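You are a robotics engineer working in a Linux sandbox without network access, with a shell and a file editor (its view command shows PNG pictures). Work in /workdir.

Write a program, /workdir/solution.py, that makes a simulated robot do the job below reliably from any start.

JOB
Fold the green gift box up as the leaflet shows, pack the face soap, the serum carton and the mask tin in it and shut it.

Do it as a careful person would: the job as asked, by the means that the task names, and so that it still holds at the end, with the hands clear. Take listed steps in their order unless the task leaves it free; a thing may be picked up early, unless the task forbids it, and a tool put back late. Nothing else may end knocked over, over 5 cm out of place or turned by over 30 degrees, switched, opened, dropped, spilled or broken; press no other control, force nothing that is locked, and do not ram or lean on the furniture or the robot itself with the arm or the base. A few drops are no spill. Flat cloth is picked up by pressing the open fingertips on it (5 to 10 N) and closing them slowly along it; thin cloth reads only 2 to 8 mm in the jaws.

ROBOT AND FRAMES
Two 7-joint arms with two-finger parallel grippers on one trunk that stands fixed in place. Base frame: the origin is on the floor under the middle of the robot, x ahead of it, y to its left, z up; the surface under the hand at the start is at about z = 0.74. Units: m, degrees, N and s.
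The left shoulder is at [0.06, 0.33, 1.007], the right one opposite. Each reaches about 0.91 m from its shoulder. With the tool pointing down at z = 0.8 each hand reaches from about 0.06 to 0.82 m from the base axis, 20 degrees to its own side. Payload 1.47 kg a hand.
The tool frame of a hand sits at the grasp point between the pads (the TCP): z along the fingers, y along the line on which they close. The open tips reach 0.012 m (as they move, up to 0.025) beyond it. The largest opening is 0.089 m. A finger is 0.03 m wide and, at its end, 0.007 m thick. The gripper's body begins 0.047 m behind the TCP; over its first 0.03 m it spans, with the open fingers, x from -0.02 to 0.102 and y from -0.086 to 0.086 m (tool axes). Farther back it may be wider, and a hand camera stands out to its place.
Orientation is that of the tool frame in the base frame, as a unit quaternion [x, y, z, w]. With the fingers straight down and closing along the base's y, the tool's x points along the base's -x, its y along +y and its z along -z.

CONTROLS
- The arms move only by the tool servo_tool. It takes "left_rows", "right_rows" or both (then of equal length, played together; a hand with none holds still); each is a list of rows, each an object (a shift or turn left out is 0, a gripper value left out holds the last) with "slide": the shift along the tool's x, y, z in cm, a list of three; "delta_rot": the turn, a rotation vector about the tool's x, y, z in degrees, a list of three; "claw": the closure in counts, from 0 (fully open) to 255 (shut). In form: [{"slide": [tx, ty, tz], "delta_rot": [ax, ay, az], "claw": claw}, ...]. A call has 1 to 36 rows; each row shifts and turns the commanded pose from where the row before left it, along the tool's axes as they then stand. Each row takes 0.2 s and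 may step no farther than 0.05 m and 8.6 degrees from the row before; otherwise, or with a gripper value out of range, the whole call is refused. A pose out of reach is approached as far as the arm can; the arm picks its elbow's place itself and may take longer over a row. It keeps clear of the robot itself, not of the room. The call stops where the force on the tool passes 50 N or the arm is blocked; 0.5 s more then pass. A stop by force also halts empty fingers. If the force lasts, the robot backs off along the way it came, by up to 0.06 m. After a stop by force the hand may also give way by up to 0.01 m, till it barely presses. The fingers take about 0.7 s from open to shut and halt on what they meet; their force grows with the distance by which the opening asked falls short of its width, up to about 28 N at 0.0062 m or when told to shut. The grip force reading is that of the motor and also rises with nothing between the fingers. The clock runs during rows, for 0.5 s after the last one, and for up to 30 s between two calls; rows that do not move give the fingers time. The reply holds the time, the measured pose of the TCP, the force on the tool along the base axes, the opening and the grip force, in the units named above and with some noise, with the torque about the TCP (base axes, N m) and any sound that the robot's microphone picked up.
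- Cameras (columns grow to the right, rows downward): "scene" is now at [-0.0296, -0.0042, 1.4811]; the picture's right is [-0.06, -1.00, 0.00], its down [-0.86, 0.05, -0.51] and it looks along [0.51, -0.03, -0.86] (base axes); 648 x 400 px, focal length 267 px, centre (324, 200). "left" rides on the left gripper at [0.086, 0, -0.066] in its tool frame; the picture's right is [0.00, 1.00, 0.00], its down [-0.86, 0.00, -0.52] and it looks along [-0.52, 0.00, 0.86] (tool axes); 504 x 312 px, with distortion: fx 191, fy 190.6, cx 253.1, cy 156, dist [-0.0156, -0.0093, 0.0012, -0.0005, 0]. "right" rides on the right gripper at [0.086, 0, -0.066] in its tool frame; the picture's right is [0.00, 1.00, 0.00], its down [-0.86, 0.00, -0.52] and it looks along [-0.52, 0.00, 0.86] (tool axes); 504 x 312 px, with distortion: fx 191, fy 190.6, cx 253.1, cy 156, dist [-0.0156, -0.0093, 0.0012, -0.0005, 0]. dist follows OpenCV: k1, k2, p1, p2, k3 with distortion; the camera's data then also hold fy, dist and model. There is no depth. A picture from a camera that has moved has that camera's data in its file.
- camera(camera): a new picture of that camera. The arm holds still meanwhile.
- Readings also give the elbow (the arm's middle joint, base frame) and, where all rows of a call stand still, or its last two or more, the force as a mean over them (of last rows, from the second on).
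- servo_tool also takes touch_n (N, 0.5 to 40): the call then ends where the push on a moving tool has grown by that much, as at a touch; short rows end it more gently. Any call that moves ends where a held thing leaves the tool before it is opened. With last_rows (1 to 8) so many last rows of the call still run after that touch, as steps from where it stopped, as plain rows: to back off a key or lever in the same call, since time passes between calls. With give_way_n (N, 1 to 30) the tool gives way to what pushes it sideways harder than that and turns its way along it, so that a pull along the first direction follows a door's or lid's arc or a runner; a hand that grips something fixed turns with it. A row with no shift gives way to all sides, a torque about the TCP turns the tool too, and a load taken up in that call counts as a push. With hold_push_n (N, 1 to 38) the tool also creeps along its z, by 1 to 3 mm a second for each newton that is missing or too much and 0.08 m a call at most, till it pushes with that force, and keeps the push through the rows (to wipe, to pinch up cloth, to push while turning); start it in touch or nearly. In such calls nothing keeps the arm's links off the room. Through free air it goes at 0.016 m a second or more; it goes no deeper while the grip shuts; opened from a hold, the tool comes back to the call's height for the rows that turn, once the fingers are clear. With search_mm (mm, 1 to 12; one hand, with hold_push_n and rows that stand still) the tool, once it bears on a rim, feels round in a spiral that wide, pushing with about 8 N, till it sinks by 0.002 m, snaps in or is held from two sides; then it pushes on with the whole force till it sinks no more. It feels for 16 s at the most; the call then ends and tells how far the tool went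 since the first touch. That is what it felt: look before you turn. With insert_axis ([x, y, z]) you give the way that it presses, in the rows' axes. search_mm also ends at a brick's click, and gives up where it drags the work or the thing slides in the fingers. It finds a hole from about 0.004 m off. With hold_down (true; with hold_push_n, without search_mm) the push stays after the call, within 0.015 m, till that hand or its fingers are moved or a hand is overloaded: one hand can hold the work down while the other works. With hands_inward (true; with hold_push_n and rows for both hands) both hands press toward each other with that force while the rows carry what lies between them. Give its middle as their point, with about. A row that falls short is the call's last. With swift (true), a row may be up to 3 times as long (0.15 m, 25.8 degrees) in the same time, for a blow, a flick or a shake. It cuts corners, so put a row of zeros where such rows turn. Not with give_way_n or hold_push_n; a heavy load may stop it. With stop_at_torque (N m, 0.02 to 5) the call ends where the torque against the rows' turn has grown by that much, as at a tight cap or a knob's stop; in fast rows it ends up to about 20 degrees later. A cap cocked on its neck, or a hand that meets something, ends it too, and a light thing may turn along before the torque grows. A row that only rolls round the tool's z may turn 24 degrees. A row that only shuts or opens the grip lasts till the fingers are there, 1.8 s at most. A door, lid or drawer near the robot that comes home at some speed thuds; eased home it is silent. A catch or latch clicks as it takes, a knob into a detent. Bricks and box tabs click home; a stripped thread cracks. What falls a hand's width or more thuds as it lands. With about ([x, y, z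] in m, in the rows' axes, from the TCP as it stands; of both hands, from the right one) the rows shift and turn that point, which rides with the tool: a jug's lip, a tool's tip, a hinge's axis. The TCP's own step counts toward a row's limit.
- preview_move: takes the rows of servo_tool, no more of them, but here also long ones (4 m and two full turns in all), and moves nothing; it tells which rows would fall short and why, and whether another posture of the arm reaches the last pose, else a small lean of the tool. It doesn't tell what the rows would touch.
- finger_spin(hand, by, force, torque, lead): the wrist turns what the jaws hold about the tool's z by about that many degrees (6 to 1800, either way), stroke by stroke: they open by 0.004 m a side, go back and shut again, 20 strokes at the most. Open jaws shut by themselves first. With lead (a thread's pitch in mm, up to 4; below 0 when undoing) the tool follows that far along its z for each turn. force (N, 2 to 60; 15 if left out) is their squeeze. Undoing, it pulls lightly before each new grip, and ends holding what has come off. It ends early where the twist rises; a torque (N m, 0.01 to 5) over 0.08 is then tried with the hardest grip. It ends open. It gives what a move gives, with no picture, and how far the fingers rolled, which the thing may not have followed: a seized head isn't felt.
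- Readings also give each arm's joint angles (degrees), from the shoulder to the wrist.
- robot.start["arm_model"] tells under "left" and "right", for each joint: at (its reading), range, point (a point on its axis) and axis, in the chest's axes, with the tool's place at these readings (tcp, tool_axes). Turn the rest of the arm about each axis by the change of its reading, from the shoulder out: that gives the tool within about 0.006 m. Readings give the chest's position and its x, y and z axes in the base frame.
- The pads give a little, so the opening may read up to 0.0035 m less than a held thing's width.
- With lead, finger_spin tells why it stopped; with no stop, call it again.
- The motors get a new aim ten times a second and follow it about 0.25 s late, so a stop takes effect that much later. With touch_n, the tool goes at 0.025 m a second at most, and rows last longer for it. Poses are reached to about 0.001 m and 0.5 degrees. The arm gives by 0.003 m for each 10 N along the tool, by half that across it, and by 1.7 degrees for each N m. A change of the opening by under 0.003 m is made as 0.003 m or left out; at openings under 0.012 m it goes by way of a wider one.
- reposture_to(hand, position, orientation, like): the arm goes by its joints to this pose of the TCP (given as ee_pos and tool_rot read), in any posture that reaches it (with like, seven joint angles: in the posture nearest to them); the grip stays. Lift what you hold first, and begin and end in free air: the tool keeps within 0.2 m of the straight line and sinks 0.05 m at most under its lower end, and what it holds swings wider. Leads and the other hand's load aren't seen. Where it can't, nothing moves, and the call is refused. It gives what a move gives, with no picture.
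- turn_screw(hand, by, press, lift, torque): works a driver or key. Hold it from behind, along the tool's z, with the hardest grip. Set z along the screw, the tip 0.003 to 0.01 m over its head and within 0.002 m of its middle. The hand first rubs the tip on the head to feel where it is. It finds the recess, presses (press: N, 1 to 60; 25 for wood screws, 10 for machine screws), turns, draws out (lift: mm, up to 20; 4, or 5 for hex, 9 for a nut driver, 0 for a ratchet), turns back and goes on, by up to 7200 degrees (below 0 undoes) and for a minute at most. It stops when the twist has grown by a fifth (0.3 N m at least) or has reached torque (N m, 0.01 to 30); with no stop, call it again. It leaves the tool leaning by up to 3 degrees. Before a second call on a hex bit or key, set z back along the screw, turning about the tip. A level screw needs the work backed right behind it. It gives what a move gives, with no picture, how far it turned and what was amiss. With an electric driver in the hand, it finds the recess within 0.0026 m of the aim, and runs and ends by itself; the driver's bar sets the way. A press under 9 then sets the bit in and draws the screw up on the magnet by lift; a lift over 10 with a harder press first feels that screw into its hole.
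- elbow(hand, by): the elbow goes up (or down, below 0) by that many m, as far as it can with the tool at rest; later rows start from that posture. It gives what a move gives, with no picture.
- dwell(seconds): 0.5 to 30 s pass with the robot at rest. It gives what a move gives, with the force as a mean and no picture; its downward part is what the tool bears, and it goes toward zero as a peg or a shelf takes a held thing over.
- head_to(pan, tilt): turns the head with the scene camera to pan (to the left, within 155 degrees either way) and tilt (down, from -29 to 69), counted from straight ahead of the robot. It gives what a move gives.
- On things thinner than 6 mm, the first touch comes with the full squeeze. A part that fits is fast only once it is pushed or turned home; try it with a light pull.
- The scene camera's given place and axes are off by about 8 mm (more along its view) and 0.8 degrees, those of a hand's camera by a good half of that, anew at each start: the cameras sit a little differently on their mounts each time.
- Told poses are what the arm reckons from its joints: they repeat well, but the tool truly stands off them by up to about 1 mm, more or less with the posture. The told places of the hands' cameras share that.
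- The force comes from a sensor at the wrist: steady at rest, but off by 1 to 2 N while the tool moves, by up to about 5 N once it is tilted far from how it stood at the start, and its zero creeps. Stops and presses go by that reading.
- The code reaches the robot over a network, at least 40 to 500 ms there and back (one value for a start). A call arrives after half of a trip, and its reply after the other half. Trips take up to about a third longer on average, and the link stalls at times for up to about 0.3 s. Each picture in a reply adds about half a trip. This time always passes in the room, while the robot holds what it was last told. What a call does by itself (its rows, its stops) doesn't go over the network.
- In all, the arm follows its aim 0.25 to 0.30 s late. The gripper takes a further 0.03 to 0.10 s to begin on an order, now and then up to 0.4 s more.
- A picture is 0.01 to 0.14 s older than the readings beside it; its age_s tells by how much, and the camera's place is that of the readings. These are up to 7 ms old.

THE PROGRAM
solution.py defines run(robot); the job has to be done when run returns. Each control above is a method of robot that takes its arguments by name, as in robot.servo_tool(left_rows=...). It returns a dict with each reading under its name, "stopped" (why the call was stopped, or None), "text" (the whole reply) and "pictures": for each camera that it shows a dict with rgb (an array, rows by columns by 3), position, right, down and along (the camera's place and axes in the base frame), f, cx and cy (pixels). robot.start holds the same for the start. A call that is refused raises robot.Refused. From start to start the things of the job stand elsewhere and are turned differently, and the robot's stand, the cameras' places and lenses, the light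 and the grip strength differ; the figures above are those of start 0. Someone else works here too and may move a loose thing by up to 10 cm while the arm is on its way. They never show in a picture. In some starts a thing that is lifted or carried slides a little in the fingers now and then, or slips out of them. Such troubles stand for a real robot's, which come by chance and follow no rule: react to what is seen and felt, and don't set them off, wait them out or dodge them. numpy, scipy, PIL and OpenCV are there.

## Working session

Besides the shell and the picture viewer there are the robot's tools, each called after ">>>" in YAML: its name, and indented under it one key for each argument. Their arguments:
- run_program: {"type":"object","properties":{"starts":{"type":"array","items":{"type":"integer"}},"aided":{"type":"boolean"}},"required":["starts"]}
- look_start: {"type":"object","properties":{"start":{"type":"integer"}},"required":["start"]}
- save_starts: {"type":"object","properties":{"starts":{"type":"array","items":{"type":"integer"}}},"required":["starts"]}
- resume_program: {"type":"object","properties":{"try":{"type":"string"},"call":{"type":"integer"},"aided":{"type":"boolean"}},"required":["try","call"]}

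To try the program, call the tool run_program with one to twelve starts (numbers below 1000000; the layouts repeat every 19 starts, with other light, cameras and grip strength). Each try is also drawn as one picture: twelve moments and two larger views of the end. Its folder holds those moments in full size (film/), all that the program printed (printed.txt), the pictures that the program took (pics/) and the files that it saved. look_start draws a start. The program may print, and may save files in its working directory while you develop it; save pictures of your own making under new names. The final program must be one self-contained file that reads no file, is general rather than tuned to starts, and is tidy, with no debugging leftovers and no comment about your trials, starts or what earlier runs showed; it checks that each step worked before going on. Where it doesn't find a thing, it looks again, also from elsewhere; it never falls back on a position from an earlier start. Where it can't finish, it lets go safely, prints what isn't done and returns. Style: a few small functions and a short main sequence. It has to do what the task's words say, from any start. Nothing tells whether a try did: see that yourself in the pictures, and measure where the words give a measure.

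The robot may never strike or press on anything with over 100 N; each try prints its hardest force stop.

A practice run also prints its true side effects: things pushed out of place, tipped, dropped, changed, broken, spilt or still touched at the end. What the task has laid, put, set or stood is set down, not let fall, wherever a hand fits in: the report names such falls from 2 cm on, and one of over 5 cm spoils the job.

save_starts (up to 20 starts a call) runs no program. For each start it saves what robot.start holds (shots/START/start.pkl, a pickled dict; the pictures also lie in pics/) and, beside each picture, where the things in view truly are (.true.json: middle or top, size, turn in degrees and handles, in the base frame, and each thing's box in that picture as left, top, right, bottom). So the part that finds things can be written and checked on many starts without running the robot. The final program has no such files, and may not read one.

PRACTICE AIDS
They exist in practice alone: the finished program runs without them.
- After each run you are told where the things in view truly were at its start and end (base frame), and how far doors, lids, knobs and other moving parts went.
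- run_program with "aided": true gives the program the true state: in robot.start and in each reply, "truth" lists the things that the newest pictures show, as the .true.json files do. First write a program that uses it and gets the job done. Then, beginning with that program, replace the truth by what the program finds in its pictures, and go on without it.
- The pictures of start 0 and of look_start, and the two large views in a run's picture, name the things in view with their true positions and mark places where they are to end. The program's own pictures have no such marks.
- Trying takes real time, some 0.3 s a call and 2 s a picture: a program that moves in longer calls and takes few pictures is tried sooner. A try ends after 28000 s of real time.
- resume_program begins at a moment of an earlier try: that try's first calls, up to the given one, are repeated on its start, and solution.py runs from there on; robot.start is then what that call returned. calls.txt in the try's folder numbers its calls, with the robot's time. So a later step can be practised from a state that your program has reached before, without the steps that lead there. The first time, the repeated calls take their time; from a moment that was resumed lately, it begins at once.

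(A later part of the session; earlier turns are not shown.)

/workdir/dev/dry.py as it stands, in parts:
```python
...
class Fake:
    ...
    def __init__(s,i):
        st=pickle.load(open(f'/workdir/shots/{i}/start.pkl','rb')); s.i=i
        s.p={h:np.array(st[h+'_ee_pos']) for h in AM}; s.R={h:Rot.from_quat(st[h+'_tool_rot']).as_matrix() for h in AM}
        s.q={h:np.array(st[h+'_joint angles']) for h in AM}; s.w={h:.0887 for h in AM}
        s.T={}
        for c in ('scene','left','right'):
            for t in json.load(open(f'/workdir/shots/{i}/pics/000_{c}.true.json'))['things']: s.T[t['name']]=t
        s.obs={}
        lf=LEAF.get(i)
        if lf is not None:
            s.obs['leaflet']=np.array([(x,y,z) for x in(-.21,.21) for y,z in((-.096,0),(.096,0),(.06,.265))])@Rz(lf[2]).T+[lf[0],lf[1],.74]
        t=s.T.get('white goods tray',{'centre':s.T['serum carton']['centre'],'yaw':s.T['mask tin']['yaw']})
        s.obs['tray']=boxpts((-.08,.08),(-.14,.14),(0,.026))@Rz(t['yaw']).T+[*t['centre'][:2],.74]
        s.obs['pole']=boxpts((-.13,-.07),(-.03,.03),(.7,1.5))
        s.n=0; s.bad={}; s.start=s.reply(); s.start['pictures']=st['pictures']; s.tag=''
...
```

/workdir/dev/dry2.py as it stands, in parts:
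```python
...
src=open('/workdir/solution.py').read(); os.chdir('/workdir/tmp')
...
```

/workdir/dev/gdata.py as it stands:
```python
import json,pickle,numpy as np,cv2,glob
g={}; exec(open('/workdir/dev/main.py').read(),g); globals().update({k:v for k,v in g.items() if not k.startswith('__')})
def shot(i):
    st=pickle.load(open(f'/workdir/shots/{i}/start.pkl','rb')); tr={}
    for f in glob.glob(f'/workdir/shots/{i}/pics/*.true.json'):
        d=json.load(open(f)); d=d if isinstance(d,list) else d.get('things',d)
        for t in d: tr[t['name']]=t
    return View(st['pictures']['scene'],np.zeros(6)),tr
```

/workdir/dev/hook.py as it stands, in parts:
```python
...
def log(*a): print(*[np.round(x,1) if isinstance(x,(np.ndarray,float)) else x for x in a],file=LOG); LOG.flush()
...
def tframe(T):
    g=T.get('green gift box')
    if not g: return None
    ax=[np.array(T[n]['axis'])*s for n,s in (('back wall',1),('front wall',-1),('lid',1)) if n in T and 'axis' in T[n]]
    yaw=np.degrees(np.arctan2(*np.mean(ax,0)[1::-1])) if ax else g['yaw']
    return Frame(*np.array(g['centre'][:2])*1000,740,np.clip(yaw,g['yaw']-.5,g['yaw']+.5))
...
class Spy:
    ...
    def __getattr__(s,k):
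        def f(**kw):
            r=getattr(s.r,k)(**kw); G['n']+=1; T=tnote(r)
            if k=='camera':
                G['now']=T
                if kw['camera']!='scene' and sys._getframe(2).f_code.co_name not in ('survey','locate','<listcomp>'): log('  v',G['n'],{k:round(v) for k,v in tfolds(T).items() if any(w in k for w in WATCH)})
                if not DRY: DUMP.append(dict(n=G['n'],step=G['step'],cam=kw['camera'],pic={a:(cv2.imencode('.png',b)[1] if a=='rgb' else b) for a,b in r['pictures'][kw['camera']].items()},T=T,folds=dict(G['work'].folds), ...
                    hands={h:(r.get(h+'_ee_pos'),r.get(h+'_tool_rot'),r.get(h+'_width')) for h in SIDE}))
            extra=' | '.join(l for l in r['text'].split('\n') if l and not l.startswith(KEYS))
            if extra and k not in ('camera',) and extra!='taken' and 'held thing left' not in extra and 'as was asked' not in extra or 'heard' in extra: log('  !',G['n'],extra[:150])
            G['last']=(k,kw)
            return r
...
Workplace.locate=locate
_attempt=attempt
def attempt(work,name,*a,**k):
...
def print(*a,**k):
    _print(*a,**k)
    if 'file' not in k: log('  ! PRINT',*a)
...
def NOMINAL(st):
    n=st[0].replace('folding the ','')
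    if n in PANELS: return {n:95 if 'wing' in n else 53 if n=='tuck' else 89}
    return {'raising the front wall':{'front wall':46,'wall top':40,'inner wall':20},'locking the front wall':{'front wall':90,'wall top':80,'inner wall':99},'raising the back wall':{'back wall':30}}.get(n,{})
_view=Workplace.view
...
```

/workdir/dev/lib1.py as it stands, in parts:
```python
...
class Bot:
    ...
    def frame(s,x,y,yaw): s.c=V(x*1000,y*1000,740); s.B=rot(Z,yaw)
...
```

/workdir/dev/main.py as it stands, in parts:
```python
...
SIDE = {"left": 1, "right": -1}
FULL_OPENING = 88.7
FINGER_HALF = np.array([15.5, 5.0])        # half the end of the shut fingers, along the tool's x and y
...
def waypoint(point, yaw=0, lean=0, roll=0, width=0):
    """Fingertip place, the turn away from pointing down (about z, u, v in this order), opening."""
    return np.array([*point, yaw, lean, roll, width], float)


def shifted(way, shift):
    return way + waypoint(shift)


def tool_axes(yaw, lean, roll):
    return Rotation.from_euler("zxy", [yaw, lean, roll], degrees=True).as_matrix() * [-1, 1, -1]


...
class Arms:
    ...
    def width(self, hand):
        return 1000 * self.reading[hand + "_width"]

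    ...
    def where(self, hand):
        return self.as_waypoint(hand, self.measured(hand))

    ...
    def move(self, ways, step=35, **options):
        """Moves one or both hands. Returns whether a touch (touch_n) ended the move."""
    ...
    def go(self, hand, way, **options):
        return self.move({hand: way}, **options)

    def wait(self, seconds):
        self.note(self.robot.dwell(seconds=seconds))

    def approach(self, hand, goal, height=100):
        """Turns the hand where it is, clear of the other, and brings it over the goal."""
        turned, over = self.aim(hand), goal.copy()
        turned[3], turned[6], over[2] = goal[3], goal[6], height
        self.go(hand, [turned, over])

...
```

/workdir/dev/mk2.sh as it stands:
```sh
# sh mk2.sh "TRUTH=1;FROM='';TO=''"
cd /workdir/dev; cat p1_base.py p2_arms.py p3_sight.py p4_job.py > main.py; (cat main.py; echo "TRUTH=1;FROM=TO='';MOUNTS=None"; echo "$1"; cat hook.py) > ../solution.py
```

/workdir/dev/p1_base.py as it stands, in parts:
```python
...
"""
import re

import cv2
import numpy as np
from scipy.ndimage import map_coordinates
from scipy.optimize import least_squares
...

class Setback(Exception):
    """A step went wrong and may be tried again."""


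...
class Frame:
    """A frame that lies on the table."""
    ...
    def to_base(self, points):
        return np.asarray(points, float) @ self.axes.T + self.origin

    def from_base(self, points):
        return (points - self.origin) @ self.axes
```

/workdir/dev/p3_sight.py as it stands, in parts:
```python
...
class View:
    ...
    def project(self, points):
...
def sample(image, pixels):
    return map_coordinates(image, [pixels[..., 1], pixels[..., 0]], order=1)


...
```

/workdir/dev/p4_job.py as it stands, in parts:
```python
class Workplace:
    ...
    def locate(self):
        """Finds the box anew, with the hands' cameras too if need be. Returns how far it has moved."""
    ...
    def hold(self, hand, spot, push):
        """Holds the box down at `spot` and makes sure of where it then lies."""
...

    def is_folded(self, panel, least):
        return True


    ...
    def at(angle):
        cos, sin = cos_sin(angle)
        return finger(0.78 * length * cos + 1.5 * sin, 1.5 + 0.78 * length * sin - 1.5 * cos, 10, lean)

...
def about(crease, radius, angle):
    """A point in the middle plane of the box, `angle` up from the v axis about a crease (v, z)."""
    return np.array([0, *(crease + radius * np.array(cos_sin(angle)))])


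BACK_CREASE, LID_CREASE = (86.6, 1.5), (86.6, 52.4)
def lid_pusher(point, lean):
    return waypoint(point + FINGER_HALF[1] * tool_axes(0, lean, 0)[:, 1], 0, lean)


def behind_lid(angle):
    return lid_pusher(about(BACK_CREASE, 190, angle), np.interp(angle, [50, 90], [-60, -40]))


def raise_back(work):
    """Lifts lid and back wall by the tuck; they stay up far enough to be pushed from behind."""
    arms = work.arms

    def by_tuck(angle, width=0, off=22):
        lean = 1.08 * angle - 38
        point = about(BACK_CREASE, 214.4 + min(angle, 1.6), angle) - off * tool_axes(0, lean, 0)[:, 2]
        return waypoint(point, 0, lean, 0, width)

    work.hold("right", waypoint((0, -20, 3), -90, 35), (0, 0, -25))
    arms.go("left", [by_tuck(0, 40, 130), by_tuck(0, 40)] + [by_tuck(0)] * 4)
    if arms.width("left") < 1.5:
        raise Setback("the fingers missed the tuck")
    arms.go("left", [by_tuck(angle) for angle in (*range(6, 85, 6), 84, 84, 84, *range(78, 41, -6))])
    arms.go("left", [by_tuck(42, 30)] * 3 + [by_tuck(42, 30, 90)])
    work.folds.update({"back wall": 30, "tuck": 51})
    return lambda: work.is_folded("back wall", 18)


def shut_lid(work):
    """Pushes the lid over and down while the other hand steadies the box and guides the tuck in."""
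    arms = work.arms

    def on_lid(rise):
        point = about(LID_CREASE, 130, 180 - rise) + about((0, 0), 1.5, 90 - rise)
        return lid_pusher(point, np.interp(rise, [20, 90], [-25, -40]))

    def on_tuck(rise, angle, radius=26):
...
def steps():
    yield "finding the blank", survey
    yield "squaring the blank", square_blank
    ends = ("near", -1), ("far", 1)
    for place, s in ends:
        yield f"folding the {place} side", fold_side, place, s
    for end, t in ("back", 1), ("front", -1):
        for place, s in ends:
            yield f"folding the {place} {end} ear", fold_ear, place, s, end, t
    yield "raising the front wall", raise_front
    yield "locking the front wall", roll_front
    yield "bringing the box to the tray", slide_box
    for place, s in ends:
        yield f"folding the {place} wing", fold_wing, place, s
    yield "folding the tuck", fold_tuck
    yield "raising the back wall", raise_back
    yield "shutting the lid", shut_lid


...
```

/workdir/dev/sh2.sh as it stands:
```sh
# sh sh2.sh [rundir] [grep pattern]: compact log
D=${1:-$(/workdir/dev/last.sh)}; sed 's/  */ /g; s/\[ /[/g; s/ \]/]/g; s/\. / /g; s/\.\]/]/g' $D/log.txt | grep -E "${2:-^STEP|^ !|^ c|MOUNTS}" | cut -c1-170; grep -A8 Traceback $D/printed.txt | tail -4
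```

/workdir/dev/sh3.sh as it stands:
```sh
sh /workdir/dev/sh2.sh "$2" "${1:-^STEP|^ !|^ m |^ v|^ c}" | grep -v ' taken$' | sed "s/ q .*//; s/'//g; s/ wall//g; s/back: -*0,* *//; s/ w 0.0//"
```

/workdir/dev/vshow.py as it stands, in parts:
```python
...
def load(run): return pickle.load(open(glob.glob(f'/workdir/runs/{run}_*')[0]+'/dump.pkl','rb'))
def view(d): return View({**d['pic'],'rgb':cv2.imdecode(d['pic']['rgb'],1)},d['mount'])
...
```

View /workdir/tmp/m.png

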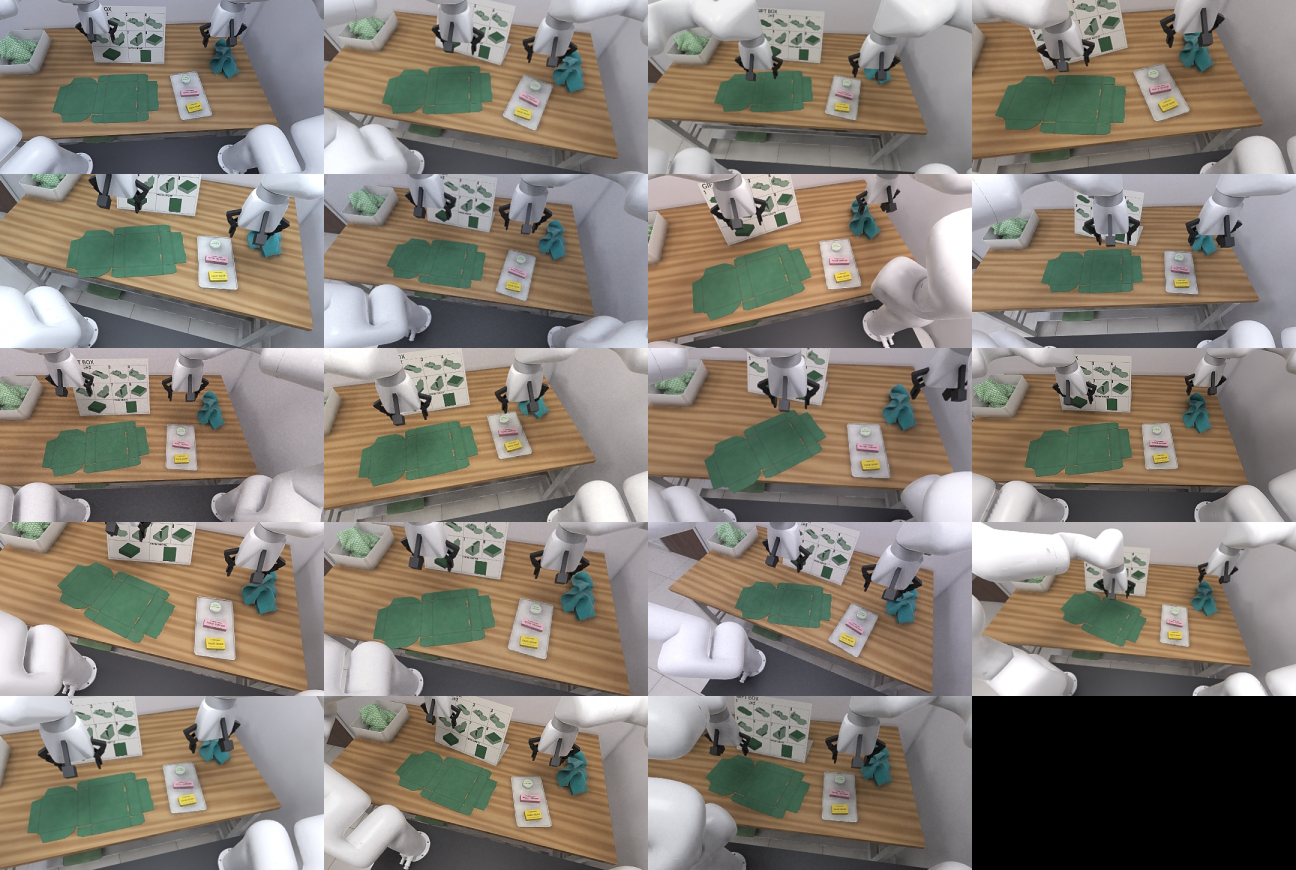

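```bash
cd /workdir/dev; python3 - <<'EOF'
s=open('p1_base.py').read()
s=s.replace('import re\n','import re\nfrom collections import namedtuple\n')
s=s.replace('''

class Setback''','''
# Colour is (log red/green, log blue/green) against white; level is the height of the coloured part's middle.
Good = namedtuple("Good", "name length width colour colour_spread level slot")
GOODS = (Good("mask tin", 52, 52, (-0.09, -0.125), 0.075, 24, (-24, 49)),
         Good("face soap", 75, 46, (0.08, -0.88), 0.35, 14, (-35, -26)),
         Good("serum carton", 95, 32, (0.24, 0.09), 0.14, 14, (42, 4)))


class Setback''',1)
open('p1_base.py','w').write(s)
s=open('p3_sight.py').read()
s+='''

def find_good(view, frame, good, cell=2):
    """The middle of a good in the box frame and the turn of its long side from v, or None."""
    u, v = np.meshgrid(np.arange(-220, 260, cell), np.arange(-460, 200, cell), indexing="ij")
    pixels = view.project(frame.to_base(np.dstack([u, v, np.full(u.shape, good.level)])))
    rgb = np.dstack([sample(view.rgb[..., i], pixels) for i in range(3)]) + 1
    bright = rgb[..., 1] > np.median(rgb[..., 1][sample(view.wood, pixels) > 0.5])
    rgb = np.log(rgb / np.median(rgb[bright & (rgb.min(2) > 0.8 * rgb.max(2))], 0))
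    colour = rgb[..., ::2] - rgb[..., 1:2]
    mask = np.uint8((np.linalg.norm(colour - good.colour, axis=2) < good.colour_spread) & (rgb[..., 1] > -0.9))
    mask = cv2.morphologyEx(mask, cv2.MORPH_OPEN, np.ones((3, 3)))
    mask = cv2.morphologyEx(mask, cv2.MORPH_CLOSE, np.ones((5, 5)))
    mask = cv2.morphologyEx(binary_fill_holes(mask).astype(np.uint8), cv2.MORPH_OPEN, np.ones((7, 7)))
    _, labels, stats, _ = cv2.connectedComponentsWithStats(mask)
    areas = stats[1:, cv2.CC_STAT_AREA] * cell ** 2
    if not len(areas) or areas.max() < 0.25 * good.length * good.width:
        return None
    points = np.dstack([u, v])[labels == 1 + areas.argmax()]
    long_side = np.linalg.eigh(np.cov(points.T))[1][:, 1]
    yaw = (np.degrees(np.arctan2(long_side[1], long_side[0])) % 180 - 90) * (good.length > good.width)
    return points.mean(0), yaw
'''
open('p3_sight.py','w').write(s)
s=open('p1_base.py').read().replace('import map_coordinates','import binary_fill_holes, map_coordinates'); open('p1_base.py','w').write(s)
EOF
sh mk2.sh ""; python3 - <<'EOF'
from gdata import *
from vshow import load,view,tframe
np.set_printoptions(suppress=True,precision=1,linewidth=200)
def rep(v,fr,tr):
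    o=[]
    for G in GOODS:
        r=find_good(v,fr,G); t=tr.get(G.name)
        o.append(None if r is None or t is None else np.array([*(r[0]-fr.from_base(np.array(t['centre'])*1000)[:2]),(r[1]+fr.yaw-t['yaw'])%180-90]))
    return o
for i in range(19):
    v,tr=shot(i); c=np.array(tr['serum carton']['centre'])*1000
    print(i,*rep(v,Frame(c[0],c[1]+215,740,0),tr))
for run in '053','048','044':
  for d in [d for d in load(run) if d['cam']=='scene'][-3:]:
    print(run,d['n'],*rep(view(d),Frame(*d['frame']),d['T']))
EOF
```

```text
0 [11.  -2.4 -6. ] [ 8.6 -0.8  1.2] [ 9.6 -1.8  1.8]
1 [10.   1.9 17. ] [ 8.2  0.5 -0.1] [ 9.8  2.1 -0.2]
2 [32.3 -0.2 12. ] [27.6 -0.8  2.6] [31.  -1.6  1.2]
3 [ -3.4   8.2 -12. ] [-4.8  7.9  1.5] [-3.7  6.6  1.5]
4 [  9.2   5.1 -10. ] [6.6 5.8 1.3] [7.7 5.5 2.3]
5 [10.1  3.3 11. ] [8.5 2.2 0.6] [10.2  2.8  0.7]
6 [  8.  -17.2   7. ] [  2.3 -14.7   2.2] [  4.5 -16.8   1.3]
7 [ -0.  -12.9   7. ] [ -2.9 -10.8   2.9] [  0.4 -12.5   1.9]
8 [-10.4  23.    6. ] [-8.6 23.1 -0.4] [-9.5 22.9 -0.1]
9 [ 3.  -2.4 -1. ] [ 2.  -4.5  2.9] [ 3.2 -4.8  2.8]
10 [-2.5 -6.4 -2. ] [-2.1 -4.   0.6] [-1.7 -4.8  1. ]
11 [ 5.2 -8.3 -3. ] [ 1.3 -6.4  1.6] [ 3.9 -6.8 -0.1]
12 [-3.  16.5 -6. ] [-1.2 15.   0.9] [-1.6 14.6  0.9]
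13 [  2.1 -10.8   5. ] [-1.1 -7.8  0.1] [  0.5 -10.    0.3]
14 [-15.2  10.2  11. ] [-12.8   8.8   1.8] [-14.    9.3  -0.1]
15 [-13.8   9.7   5. ] [-10.1   6.9   3. ] [-11.3   7.9   1.7]
16 [-12.9   4.3   6. ] [-9.9  3.8  1.4] [-10.3   2.8   2.2]
17 [  2.2  -1.2 -15. ] [-1.5 -1.1 -0.2] [ 0.7 -1.4  0.6]
18 [-5.7 -1.4 -2. ] [-3.3 -2.6  0.8] [-2.8 -4.   1.6]
053 112 [ 0.6 -1.3 -5. ] [-0.6 -1.7  1.7] [3.7 0.1 4.8]
053 118 None [-0.4 -1.6  1.3] [  5.1  21.3 -13.6]
053 125 [ 0.9 -1.2 -5. ] [-0.5 -1.8  2.4] [ 0.1 -2.2  1.6]Traceback (most recent call last):
  File "<stdin>", line 14, in <module>
  File "/workdir/dev/vshow.py", line 5, in load
    def load(run): return pickle.load(open(glob.glob(f'/workdir/runs/{run}_*')[0]+'/dump.pkl','rb'))
                                      ~~~~^^^^^^^^^^^^^^^^^^^^^^^^^^^^^^^^^^^^^^^^^^^^^^^^^^^^^^^^^
FileNotFoundError: [Errno 2] No such file or directory: '/workdir/runs/048_start14/dump.pkl'
```

```bash
cd /workdir/dev; python3 - <<'EOF'
s=open('p1_base.py').read()
i=s.index('# Colour is'); j=s.index('\n\nclass Setback')
s=s[:i]+'''# A good's coloured part has a hue (log red/green, log blue/green, against white), shows at least
# an area and has its middle at a level over the table. The slot is the good's place in the box.
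Good = namedtuple("Good", "name length width hue hue_spread area level slot")
GOODS = (Good("mask tin", 52, 52, (-0.09, -0.125), 0.075, 1000, 24, (-24, 49)),
         Good("face soap", 75, 46, (0.08, -0.88), 0.35, 2800, 14, (-35, -26)),
         Good("serum carton", 95, 32, (0.24, 0.09), 0.14, 2600, 14, (42, 4)))
'''+s[j:]
open('p1_base.py','w').write(s)
s=open('p3_sight.py').read()
s=s.replace('colour = rgb[..., ::2]','hue = rgb[..., ::2]').replace('colour - good.colour, axis=2) < good.colour_spread','hue - good.hue, axis=2) < good.hue_spread').replace('0.25 * good.length * good.width','good.area')
open('p3_sight.py','w').write(s)
s=open('p4_job.py').read()
s=s.replace('''    def is_folded(self''','''    def find(self, good):
        self.locate()
        seen = find_good(self.scene, self.arms.frame, good)
        if not seen:
            raise Setback(f"the {good.name} is not to be seen")
        return seen

    def is_packed(self, good):
        seen = find_good(self.scene, self.arms.frame, good)
        return bool(seen) and np.linalg.norm(seen[0] - good.slot) < 12 and abs(seen[1]) < 15

    def is_folded(self''')
s=s.replace('''def shut_lid(work):''','''def pack(work, good):
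    """Takes a good from wherever it lies and sets it down in its slot."""
    arms = work.arms

    def over(place, yaw, z, width=0):
        return waypoint((*place, z), yaw - 90, width=width)

    def set_down(place, yaw):
        arms.go("right", [over(place, yaw, 72)])
        arms.go("right", [over(place, yaw, 3)], step=5, touch_n=4)
        return arms.where("right")[2] < 22

    opening = good.width + 22
    place, yaw = work.find(good)
    arms.approach("right", over(place + (70, 0), yaw, 0, opening))
    place, yaw = work.find(good)
    arms.go("right", [over(place, yaw, 72, opening)])
    if arms.go("right", [over(place, yaw, 8, opening)], step=5, touch_n=5):
        raise Setback("the fingers landed on something")
    arms.go("right", [over(place, yaw, 8)] * 5 + [over(place, yaw, 72), over(good.slot, 0, 72)], step=25)
    if arms.width("right") < 15:
        raise Setback(f"the {good.name} is not in the hand")
    origin = arms.frame.to_base((*place, 0))
    work.locate()
    if not set_down(good.slot, 0):   # it met something: put it back and take it afresh
        arms.go("right", [over(good.slot, 0, 72)])
        set_down(arms.frame.from_base(origin)[:2], yaw)
    here = arms.where("right")
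    here[6] = arms.width("right") + 12
    arms.go("right", [here] * 3 + [shifted(here, 80 * Z)])
    return lambda: work.is_packed(good)


def shut_lid(work):''')
s=s.replace('''    yield "shutting the lid"''','''    for good in GOODS:
        yield f"packing the {good.name}", pack, good
    yield "shutting the lid"''')
s=s.replace('"back wall": 30, "tuck": 51','"back wall": 25, "tuck": 52')
open('p4_job.py','w').write(s)
h=open('hook.py').read()
h=h.replace("{'back wall':30}","{'back wall':25}").replace("'wall top':80,'inner wall':99","'wall top':90,'inner wall':90")
h=h.replace("_attempt=attempt","""_fg=find_good
def find_good(v,fr,good,*a):
    r=_fg(v,fr,good,*a); t=G['now'].get(good.name); tf=tframe(G['now'])
    tr=None if t is None else np.array([*fr.from_base(np.array(t['centre'])*1000),(t['yaw']-fr.yaw)%180-90,t.get('tilt',0)])
    log('  g',G['n'],good.name[:5],None if r is None else np.array([*r[0],r[1]]),'true',tr); return r
_attempt=attempt""")
open('hook.py','w').write(h)
EOF
sed -i 's/\^ c|MOUNTS/^ c|^ g|MOUNTS/' sh2.sh; sed -i 's/\^ v|\^ c/^ v|^ c|^ g/' sh3.sh
sh mk2.sh "TRUTH=0;FROM='packing';TO='';$(cat m0.txt)"; tail -3 ../runs/053_start0/calls.txt | cut -c1-100
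```

```text
290 636.0 s reposture_to
291 637.0 s reposture_to
292 637.2 s camera
```

>>> resume_program:
  try: "053_start0"
  call: 292
  aided: true

```text
start 0: the program ran to its end; ended at 780 s after 71 calls; force stops 0; side effects: none; picture: runs/054_start0/film.png
truly, at the start (base frame, m): green gift box middle [0.404, 0.169, 0.741], turned 0.0 degrees; face soap middle [0.313, -0.203, 0.754], turned -78.0 degrees; green gift box inside top [0.404, 0.171, 0.743], turned 0.0 degrees; serum carton middle [0.398, -0.194, 0.755], turned -89.0 degrees; mask tin middle [0.482, -0.184, 0.754], turned -84.0 degrees; gift box leaflet middle [0.73, 0.128, 0.873], turned -95.0 degrees; green gift box right side middle [0.526, 0.168, 0.741], turned to 0.0 degrees (shut 90.0, open 0.0); green gift box right back ear middle [0.527, 0.28, 0.741], turned to 0.0 degrees (shut 90.0, open 0.0); green gift box right front ear middle [0.525, 0.056, 0.741], turned to -0.0 degrees (shut 90.0, open 0.0); green gift box back wall middle [0.405, 0.281, 0.741], turned to -0.0 degrees (shut 90.0, open 0.0); white goods tray middle [0.398, -0.194, 0.745], turned -84.0 degrees; green gift box right lid wing middle [0.518, 0.391, 0.741], turned to 0.0 degrees (shut 90.0, open 0.0); green gift box front wall middle [0.403, 0.057, 0.741], turned to -0.0 degrees (shut 90.0, open 0.0); green gift box lid middle [0.406, 0.388, 0.741], turned to 0.0 degrees (shut 90.0, open 0.0); green gift box wall top middle [0.403, 0.028, 0.741], turned to -0.0 degrees (shut 90.0, open 0.0); towel middle [0.622, -0.438, 0.761], its own corners [[0.533, -0.406, 0.743], [0.656, -0.481, 0.743], [0.767, -0.458, 0.743], [0.54, -0.37, 0.743]], 26% lying open
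truly, at the end (base frame, m): green gift box middle [0.401, 0.051, 0.741], turned 2.0 degrees; face soap middle [0.367, 0.026, 0.753], turned -88.0 degrees; green gift box inside top [0.401, 0.053, 0.743], turned 2.0 degrees; serum carton middle [0.442, 0.059, 0.754], turned -88.0 degrees; mask tin middle [0.373, 0.101, 0.753], turned -82.0 degrees; white goods tray middle [0.398, -0.194, 0.745], turned -84.0 degrees; green gift box right front ear middle [0.471, -0.03, 0.767], turned to 89.6 degrees (shut 90.0, open 0.0); green gift box wall top middle [0.404, -0.033, 0.793], turned to 90.3 degrees (shut 90.0, open 0.0); green gift box front wall middle [0.404, -0.036, 0.767], turned to 89.4 degrees (shut 90.0, open 0.0); towel middle [0.622, -0.438, 0.761], its own corners [[0.533, -0.406, 0.743], [0.656, -0.481, 0.743], [0.767, -0.458, 0.743], [0.54, -0.37, 0.743]], 26% lying open; green gift box inner wall middle [0.404, -0.029, 0.767], turned to 88.9 degrees (shut 90.0, open 0.0); green gift box left front ear middle [0.337, -0.035, 0.767], turned to 89.6 degrees (shut 90.0, open 0.0); green gift box right side middle [0.498, 0.054, 0.767], turned to 89.9 degrees (shut 90.0, open 0.0); green gift box lid middle [0.398, 0.148, 0.86], turned to 53.9 degrees (shut 90.0, open 0.0); green gift box lid flap middle [0.399, 0.115, 0.957], turned to 16.1 degrees (shut 90.0, open 0.0); green gift box right lid wing middle [0.489, 0.131, 0.858], turned to 93.5 degrees (shut 90.0, open 0.0)
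truly, parts that move: green gift box right side turns from 90 (shut) to 0 (open) degrees: 0 at the start, 0 to 90.1 on the way, 89.9 at the end; green gift box right back ear turns from 90 (shut) to 0 (open) degrees: 0 at the start, 0 to 88.3 on the way, 88.3 at the end; green gift box right front ear turns from 90 (shut) to 0 (open) degrees: -0 at the start, -0 to 90 on the way, 89.6 at the end; green gift box back wall turns from 90 (shut) to 0 (open) degrees: -0 at the start, -2 to 90.5 on the way, 90.5 at the end; green gift box right lid wing turns from 90 (shut) to 0 (open) degrees: 0 at the start, 0 to 159.8 on the way, 93.5 at the end; green gift box front wall turns from 90 (shut) to 0 (open) degrees: -0 at the start, -0 to 90.5 on the way, 89.4 at the end; green gift box lid turns from 90 (shut) to 0 (open) degrees: 0 at the start, -0.9 to 88.9 on the way, 53.9 at the end; green gift box wall top turns from 90 (shut) to 0 (open) degrees: -0 at the start, -0 to 97.9 on the way, 90.3 at the end
```

```bash
cd /workdir; sh dev/sh3.sh | awk '!/ m .* [LR] .*F .*$/ || !/2[012][0-9]\.?[0-9]*\] e/'
```

```text
 c 2 true [404 22 0.6] err [-0.3 -1.7 0.7] {tuck: 52, far front ear: 90, top: 91, front: 89, inner: 88, far side: 90, near front ear: 90, fa
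STEP packing the mask tin 2
 c 3 true [404 22 0.6] err [-0.3 -1.7 0.7] 
 g 3 mask [74.3 -207.7 0] true [73.9 -205.9 14 4.8 0]
 m 4 R [144.1 -208.3 100.4] e [-0.2 -0.6 0.4] F [0.7 0.8 -0.4] w 74.0
 c 5 true [404 22 0.6] err [-0.2 -1.6 0.7] {far back ear: 88}
 g 5 mask [74.7 -207.3 0] true [73.7 -206.1 14 4.7 0]
 m 6 R [73.5 -208.3 72.4] e [-1.2 -1 0.4] F [0.2 1 -0.2] w 74.0
 m 7 R [73.7 -208.2 8.8] e [-1 -0.9 0.8] F [0.2 0.8 -0.4] w 74.0
 m 8 R [-25.3 48.5 71.9] e [-1.3 -0.3 -0.1] F [0.6 0.8 -1.3] w 52.0
 c 9 true [404 22 0.6] err [-0.7 -1.8 0.5] {near back ear: 89, back: 24, near side: 90, near wing: 94}
 m 10 R [-25.3 48.6 71.9] e [-1.3 -0.4 -0.1] F [0.4 0.9 -0.9] w 52.0
 m 11 R [-24.9 48.3 4] e [0 0 0] F [0.3 1.1 -0.1] w 52.0
 m 12 R [-25.1 47.7 84.1] e [-0.2 -0.5 0.1] F [0.5 0.9 -0.7] w 64.4
 c 16 true [404 22 0.6] err [-0.3 -1.7 0.7] 
 g 16 mask [-23.3 49.3 0] true [-25.7 49.2 13 5.8 0]
STEP packing the face soap 16
 c 17 true [404 22 0.6] err [-0.2 -1.7 0.7] 
 g 17 face [-96 -223.1 12.2] true [-95.6 -221.3 14 10.8 0]
 m 18 R [-26.6 -223.3 100.4] e [-0.7 -0.1 0.4] F [0.4 0.9 -0.6] w 67.7
 c 19 true [404 22 0.6] err [-0.2 -1.6 0.7] 
 g 19 face [-96 -223.1 11.8] true [-95.6 -221.4 14 10.8 0]
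 m 20 R [-96.2 -223.6 71.9] e [-0.2 -0.5 -0.1] F [0.1 0.9 -0.4] w 67.7
 m 21 R [-96.4 -222.6 8.5] e [-0.4 0.5 0.5] F [0.3 1 -0.2] w 67.7
 m 22 R [-35.5 -25.5 72.9] e [-0.5 0.5 0.9] F [0.7 0.7 -1.5] w 46.1
 c 23 true [404 22 0.6] err [-0.4 -1.4 0.6] 
 m 24 R [-35.2 -25.7 72.6] e [-0.2 0.2 0.6] F [0.4 0.7 -1.3] w 46.1
 m 25 R [-35.2 -24.9 3.6] e [-0.2 1 0.6] F [0.4 0.9 -1.1] w 46.1
 m 26 R [-35.5 -24.2 84.8] e [-0.4 0.7 1.2] F [0.4 1.1 -0.6] w 58.0
 c 30 true [404 22 0.6] err [-0.2 -1.7 0.7] 
 g 30 face [-32.3 -24.1 -0.3] true [-35.3 -24.6 13 -0.2 0]
STEP packing the serum carton 30
 c 31 true [404 22 0.6] err [-0.2 -1.7 0.7] 
 g 31 serum [-11.2 -216.1 1.6] true [-10.4 -214.1 15 -0.2 0]
 m 32 R [58.5 -215.5 100.5] e [-0.3 0.7 0.5] F [0.3 1 -0.3] w 54.1
 c 33 true [404 22 0.6] err [-0.2 -1.6 0.7] 
 g 33 serum [-11.1 -216 1.6] true [-10.4 -214.2 15 -0.2 0]
 m 34 R [-11.3 -216.5 72.4] e [-0.3 -0.5 0.4] F [0.2 0.8 -1.1] w 54.1
 m 35 R [-11.7 -216 8.4] e [-0.7 0 0.4] F [0.5 0.9 -0.6] w 54.1
 m 36 R [41.8 4 72.6] e [-0.3 0 0.6] F [0.4 1 -0.9] w 32.0
 c 37 true [404 22 0.6] err [-0.5 -1.7 0.6] 
 m 38 R [42.2 3.7 72.5] e [0.1 -0.3 0.5] F [0.2 1 -1.1] w 32.0
 m 39 R [41.7 3.5 5.6] e [0 0 0] F [0.5 1.3 0.2] w 32.0
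 m 40 R [41.2 4 85.8] e [-0.5 0.4 0.2] F [0.5 1.1 -0.7] w 44.0
 c 44 true [404 22 0.6] err [-0.2 -1.7 0.7] 
 g 44 serum [46.5 5.4 -0.4] true [41.3 5.8 14 -0.2 0]
STEP shutting the lid 44
 m 45 R [-0.1 -81 100.2] e [-0.1 1.1 0.3] F [0.9 0.9 -1.9]
 c 46 true [404 22 0.6] err [-0.2 -1.6 0.7] 
 m 47 R [0.1 -82.2 100.4] e [0.1 -0.1 0.5] F [1 1.2 -2.1]
 m 48 R [-1 -82.2 63.8] e [-0.9 -0.1 0] F [0.9 1.2 -2]
 m 49 R [-0.3 -83.6 55] e [-0.3 -0.2 -0.1] F [1.4 0.4 -1.4]
 m 50 R [0 -85.9 50.7] e [-0.3 -0.4 0.7] F [1.1 0.2 -2]
 m 51 R [0.3 -88 45.2] e [-0.2 -0.1 0.6] F [1 1.2 -2.1]
 m 52 R [0.4 -89.9 40.1] e [-0.1 -0.1 0.8] F [0.9 1.3 -2.1]
 c 53 true [404 26 1.1] err [-0.6 -1.6 0.5] 
 m 54 L [-0.4 342.1 150.5] e [-0.4 -0.6 0.4] F [-0.2 -0.2 -0.6]
 m 55 L [-0.6 90.4 188.7] e [-0.5 0 0.3] F [-0.5 -0.1 -0.2]
 m 56 L [-0.1 -7.8 135.1] e [-0 -0.2 0.5] F [-0.9 0.8 0.4]
 m 57 R [-0.3 -150.7 85.6] e [-0.3 -0.7 0.7] F [0.7 1.1 -2.2]
 m 58 L [0.1 -30 96.3] e [0.2 0.6 0.1] F [-0.3 0.2 0.7]
 c 59 true [404 22 1.1] err [0.2 0.9 0.7] {lid: 69}
 m 60 L [-0.5 -30 96.7] e [-0.4 0.6 0.5] F [-0.7 0.5 0.3]
 m 61 R [-0.2 -73.9 78.7] e [-0.2 -0.4 0.2] F [1.1 0.4 -1.5]
 c 62 true [403 35 1.7] err [-0.4 3.9 0.5] {tuck: 68, lid: 77}
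 m 63 L [-0.1 -35.2 80.1] e [-0 0.3 0.2] F [-0.1 -0.3 0.7]
 m 63 R [-0.4 -78 65.1] e [-0.4 0.2 0.2] F [1.1 1.1 -1.9]
 c 64 true [401 51 2.3] err [-0.4 3 0.6] {tuck: 57, lid: 82}
 m 65 R [-0.5 -150.2 85.1] e [-0.5 -0.2 0.2] F [1.2 1.3 -2]
 m 66 L [0.1 -39.7 55.9] e [0.1 -0.6 8.5] F [-2.7 3.7 17.8]
 c 71 true [401 51 1.7] err [1.2 -2.4 0.2] {lid: 54, tuck: 16}
```

```bash
cd /workdir; awk '/^def run/,0' runs/043_start0/solution.py | head -60; cut -c1-200 runs/043_start0/log.txt | tail -32
```

```text
def run(robot):
    b = Bot(robot); rebox(b,'right'); b.verbose=0
    b.go('left',[((45,100,150),RL(20),0)])
    b.go('right',[((-35,-233,16),DOWN,0)],step=15)
    b.go('right',[((-35,-233,16),DOWN,30)]*3+[((-35,-233,100),DOWN,30),((-35,-233,120),DOWN,0)])
    b.c=b.c-b.B[:,1]*150
    rebox(b)
    hold(b,'left',10,255,RL(35),push=(-8,0,-33))
    flap(b,'right',(-136,215),(-1,0),44,DOWN,165,hold_s=5,via=[((-150,0,130),DOWN,0)],away=20)
    b.go('right',[((-100,-50,150),DOWN,0)])
    unhold(b,then=[((100,300,150),DOWN,0)])
    rebox(b)
    hold(b,'right',-25,205,rot(X,35)@DOWN,push=(8,0,-33),via=[((0,100,150),rot(X,20)@DOWN,0)])
    flap(b,'left',(136,255),(1,0),44,DOWN,165,hold_s=5,away=-20)
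    lean_on(b,(0,8,-33))
    flap(b,'left',(15,346),(0,1),45,RL(0),100,roll=10,via=[((100,370,110),DOWN,0),((40,380,110),RL(0),0)])
    b.go('left',[((0,400,120),RL(10),0)])
    unhold(b,then=[((0,0,150),RR(20),0)])
    rebox(b)
    hold(b,'right',0,-20,RR(35),push=(0,0,-25))
    raise_lid(b,50)
    unhold(b)
    rebox(b)
    Q=rot(X,50)@DOWN
    b.go('right',[((0,-84,110),Q,0),((0,-81,64),Q,0)]+[((0,-81,51),Q,0)]*3,step=10); b.held=('right',59,np.zeros(3)); log(b.tip('right'),b.force('right'))
    shut(b)
53 CAM scene ([0.407, 0.022, 0.742], 1.0, 0) lf=100 llw=95 lbe=90 rlw=94 rbe=87 ls=89 rs=89 iw=99 wt=80
55 CAM scene ([0.407, 0.022, 0.742], 1.0, 0) llw=95 lf=53 lbe=90 rlw=94 rbe=87 ls=89 rs=89 iw=99 wt=80
58 CAM scene ([0.407, 0.022, 0.742], 1.0, 0) wt=80 lf=53 iw=99 fw=90 ls=89 rs=89 lfe=90 lbe=90 rbe=87
tuck w 3.2
64 CAM right ([0.407, 0.022, 0.742], 1.0, 0) lf=54 iw=99 fw=90 wt=80 ls=89 rs=89 lid=8 bw=78 lbe=90 rbe=89 rlw=94
[-1.2  0.2 -5.6]
67 CAM right ([0.408, 0.022, 0.741], 1.0, 0) lf=51 iw=99 fw=90 wt=80 ls=89 rs=89 lid=1 lbe=90 rbe=88 rlw=94 llw=95
[ 2.  -5.  -4.6]
69 CAM right ([0.408, 0.022, 0.741], 1.0, 0) iw=99 fw=90 wt=80 ls=89 rs=89 lf=51 lbe=90 rbe=88 bw=30
71 CAM scene ([0.408, 0.022, 0.741], 1.0, 0) wt=80 iw=99 fw=90 lf=51 ls=89 rs=89 lbe=90 rbe=88 bw=30
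[  0.9 -82.   56.8] [ 0.1 -1.1 10.3]
75 CAM scene ([0.408, 0.022, 0.742], 1.0, 0) wt=80 lf=51 fw=90 iw=99 lid=8 rlw=94 llw=95 rs=89 ls=89 bw=84 rbe=89
77 CAM scene ([0.408, 0.022, 0.742], 1.0, 0) wt=80 fw=90 iw=99 lf=51 lid=28 rlw=94 llw=95 rs=89 ls=89 bw=90 rbe=90
[-0.8  1.2  0.3] [ 0.2 -0.5  9.9]
79 CAM scene ([0.408, 0.022, 0.742], 1.0, 0) wt=80 fw=90 iw=99 lf=51 lid=49 rlw=94 llw=95 rs=89 ls=89 bw=90 rbe=90
[0.3 1.1 0.1] [ 0.4 -0.7  9.9]
82 CAM scene ([0.407, 0.013, 0.741], 0.0, 0) lid=68 lf=51 wt=80 fw=90 iw=99 rlw=94 llw=95 rs=89 ls=89 bw=90 rbe=90
85 CAM scene ([0.408, 0.006, 0.741], 0.0, 0) lf=100 wt=80 lid=66 iw=99 fw=90 rlw=94 llw=95 rs=89 ls=89 bw=90 rbe=90
[-1.6  6.7 10.7] [  1.8  -4.9 -10.2]
86 CAM scene ([0.408, 0.006, 0.741], 0.0, 0) lf=100 wt=80 lid=66 iw=99 fw=90 rlw=94 llw=95 rs=89 ls=89 bw=90 rbe=90
88 CAM scene ([0.409, -0.004, 0.741], 0.0, 0) wt=80 lid=75 iw=99 fw=90 rlw=94 llw=95 rs=89 ls=89 bw=90 rbe=90 lbe=90
[-1.   4.  11.5] [  1.6  -2.5 -10.5]
91 CAM scene ([0.409, -0.006, 0.741], 0.0, 0) lid=84 wt=80 iw=99 fw=90 llw=95 rlw=94 ls=89 rs=89 bw=90 lbe=90 rbe=90
[-0.  -0.6  1.1] [ 0.8  0.7 -1.3]
93 CAM scene ([0.409, -0.006, 0.741], 0.0, 0) lid=90 wt=80 iw=99 fw=90 llw=95 rlw=94 ls=89 rs=89 bw=90 lbe=90 rbe=90
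[-0.4 -0.1  1.4] [ 0.9  0.8 -1.6]
95 CAM scene ([0.409, -0.006, 0.741], 0.0, 0) lid=92 wt=80 iw=99 fw=90 llw=95 rlw=94 rs=90 ls=90 bw=90 lbe=90 rbe=90
[-0.3  0.4  2.1] [ 0.8  0.8 -1.6]
98 CAM scene ([0.409, -0.006, 0.741], 0.0, 0) wt=80 lid=92 fw=90 iw=99 llw=95 rlw=94 ls=90 rs=90 bw=88 lbe=89 rbe=89
100 CAM scene ([0.409, -0.006, 0.741], 0.0, 0) wt=80 fw=90 iw=99 lid=92 llw=95 rlw=94 ls=90 rs=90 bw=88 lbe=89 rbe=89
101 CAM scene ([0.409, -0.006, 0.741], 0.0, 0) wt=80 fw=90 iw=99 lid=92 llw=95 rlw=94 ls=90 rs=90 bw=88 lbe=89 rbe=89
102 CAM scene ([0.409, -0.006, 0.741], 0.0, 0) wt=80 fw=90 iw=99 lid=92 llw=95 rlw=94 ls=90 rs=90 bw=88 lbe=89 rbe=89
```

View /workdir/runs/054_start0/film.png

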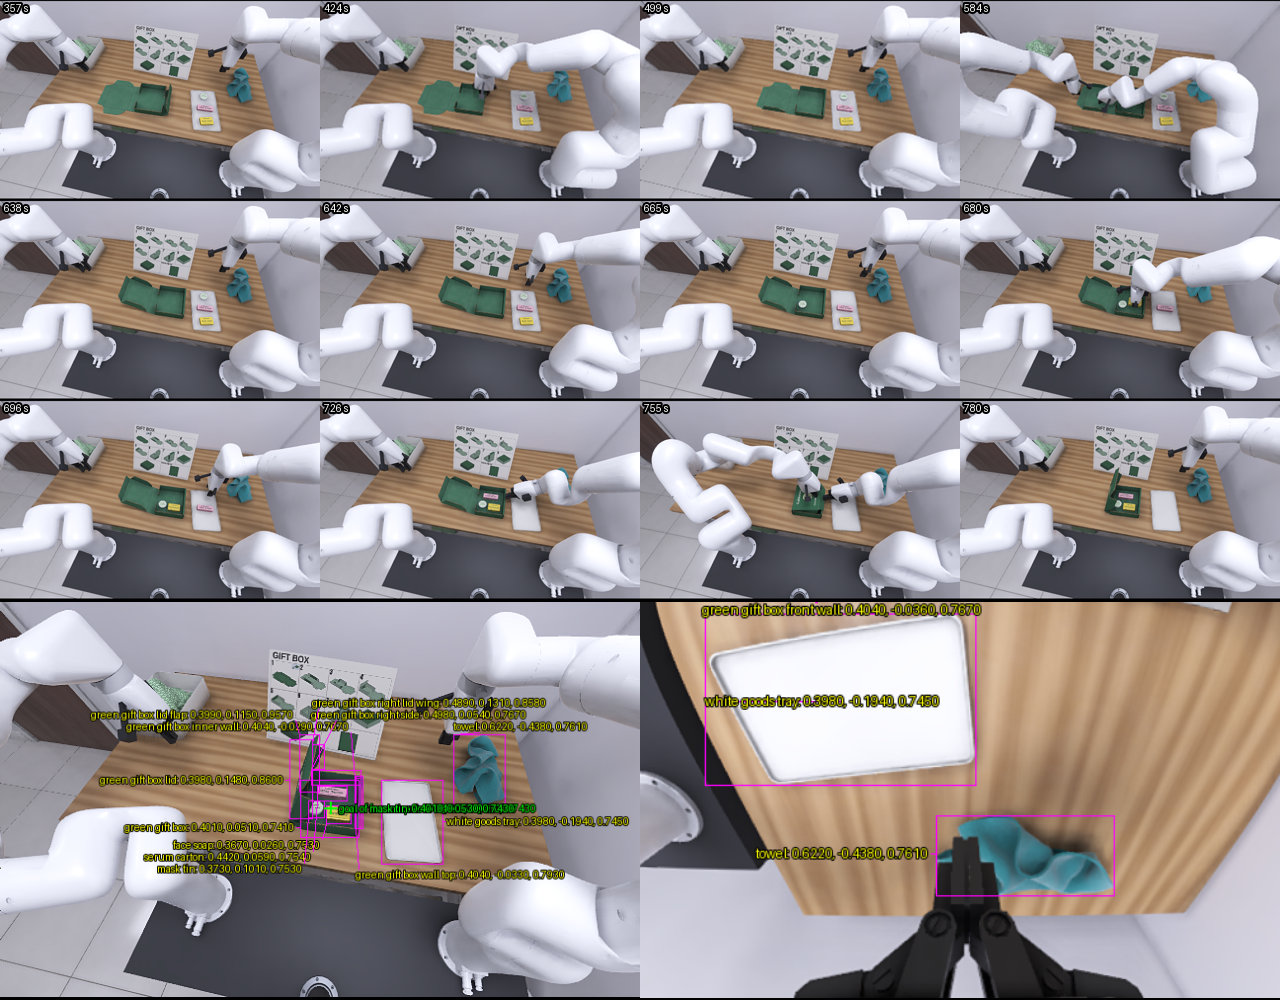

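```bash
cd /workdir/dev; cat > fn.py <<'EOF'
import re
def fn(src,name):
    i=src.index('def '+name+'('); m=re.search(r'\n\n\n',src[i:]); return src[i:i+m.end()]
def put(name,text,path='/workdir/dev/p4_job.py'):
    s=open(path).read(); open(path,'w').write(s.replace(fn(s,name),text.strip('\n')+'\n\n\n' if text else ''))
def sub(a,b,path='/workdir/dev/p4_job.py',n=1):
    s=open(path).read(); assert s.count(a)>=1,a; assert n==0 or s.count(a)==n,(s.count(a),a); open(path,'w').write(s.replace(a,b))
EOF
python3 - <<'EOF'
from fn import *
put('shut_lid','''
def shut_lid(work):
    """One hand pushes the lid down and backs the box while the other guides the tuck in."""
    arms = work.arms

    def on_lid(rise):
        point = about(LID_CREASE, 130, 180 - rise) + about((0, 0), 1.5, 90 - rise)
        return lid_pusher(point, np.interp(rise, [20, 90], [-25, -40]))

    def astride(rise):   # open jaws: one fingertip on the lid, the other behind the back wall
        lean = min(rise + 9, 35)
        span = about((0, 0), FULL_OPENING, 180 - lean)
        z = LID_CREASE[1] + 1.6 + (-1.5 - span[1]) * np.tan(np.radians(rise))
        return waypoint((0, LID_CREASE[0] + 1.5, z) + span * (0, 0.5, -0.5), 0, -lean, 0, FULL_OPENING)

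    def on_tuck(rise, angle, radius=32):
        point = about(about(LID_CREASE, 163.4, 180 - rise)[1:], radius, 180 - rise + angle)
        return waypoint(point - FINGER_HALF[1] * tool_axes(0, 50, 0)[:, 1] - 1.5 * Y, -180, 50)

    in_front = waypoint((0, -155, 90), -180, 50)
    work.hold("right", waypoint((0, -75, 52), -180, 50), (0, 0, -10))
    arms.approach("left", shifted(behind_lid(19), 80 * Y), 150)
    arms.go("left", [shifted(behind_lid(19), 80 * Y)] + [behind_lid(angle) for angle in np.linspace(19, 90, 8)])
    arms.go("left", [on_lid(rise) for rise in (80, 70, 60, 50)], step=15)
    # The rear finger comes down with some room; the push on the tuck then slides the box against it.
    arms.frame = Frame(*arms.frame.to_base(7 * Y), arms.frame.yaw)
    arms.go("left", [astride(50)] * 3, step=12)
    work.view("left")
    here = arms.where("right")
    arms.go("right", [here, shifted(here, 12 * Z), in_front], step=15)
    arms.go("left", [astride(rise) for rise in (44, 38, 32, 26, 21)], step=10)
    work.view("left")
    arms.go("right", [on_tuck(21, 5, 45)] + [on_tuck(21, angle) for angle in (25, 45, 65, 85, 104, 104, 104)], step=8)
    work.view("left")
    goals, give = {"left": astride(21), "right": on_tuck(21, 104)}, {hand: np.zeros(3) for hand in SIDE}
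    for _ in range(2):   # the arms give way to the tuck's spring
        give = {hand: give[hand] + (goals[hand] - arms.where(hand))[:3] for hand in SIDE}
        arms.move({hand: [shifted(goals[hand], give[hand])] * 3 for hand in SIDE})
        work.view("left")
    entry = (19, 104, 32), (17, 104, 31), (15, 103, 30), (13.5, 102, 27), (12, 100, 23)
    arms.move({"left": [shifted(astride(at[0]), give["left"]) for at in entry],
               "right": [shifted(on_tuck(*at), give["right"]) for at in entry]})
    work.view("left")
    arms.go("right", [in_front], step=15)
    work.view("left")
    arms.go("left", [astride(rise) for rise in (9, 6, 3, 0, -3)], step=5)
    work.view("left")
    arms.wait(10)
    work.folds.update({"back wall": 88, "lid": 92, "tuck": 88})
    return lambda: True
''')
EOF
sh mk2.sh "TRUTH=0;FROM='shut';TO='';WATCH=('lid','tuck','back wall');$(cat m0.txt)"; sed -i "s/log('  v',G\['n'\],/log('  v',G['n'],(lambda t:t and np.array([*t.origin[:2],t.yaw]))(tframe(T)),/" hook.py;  sh mk2.sh "TRUTH=0;FROM='shut';TO='';WATCH=('lid','tuck','back wall');$(cat m0.txt)"; sed -n '334,338p' ../runs/054_start0/calls.txt; ONLY=shut timeout 500 python3 dry2.py 0 2 14 17 2>&1 | tail
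```

```text
334 718.2 s reposture_to
335 719.3 s reposture_to
336 719.5 s camera
337 725.5 s servo_tool
338 725.6 s camera
0 
2 
14 
17 
```

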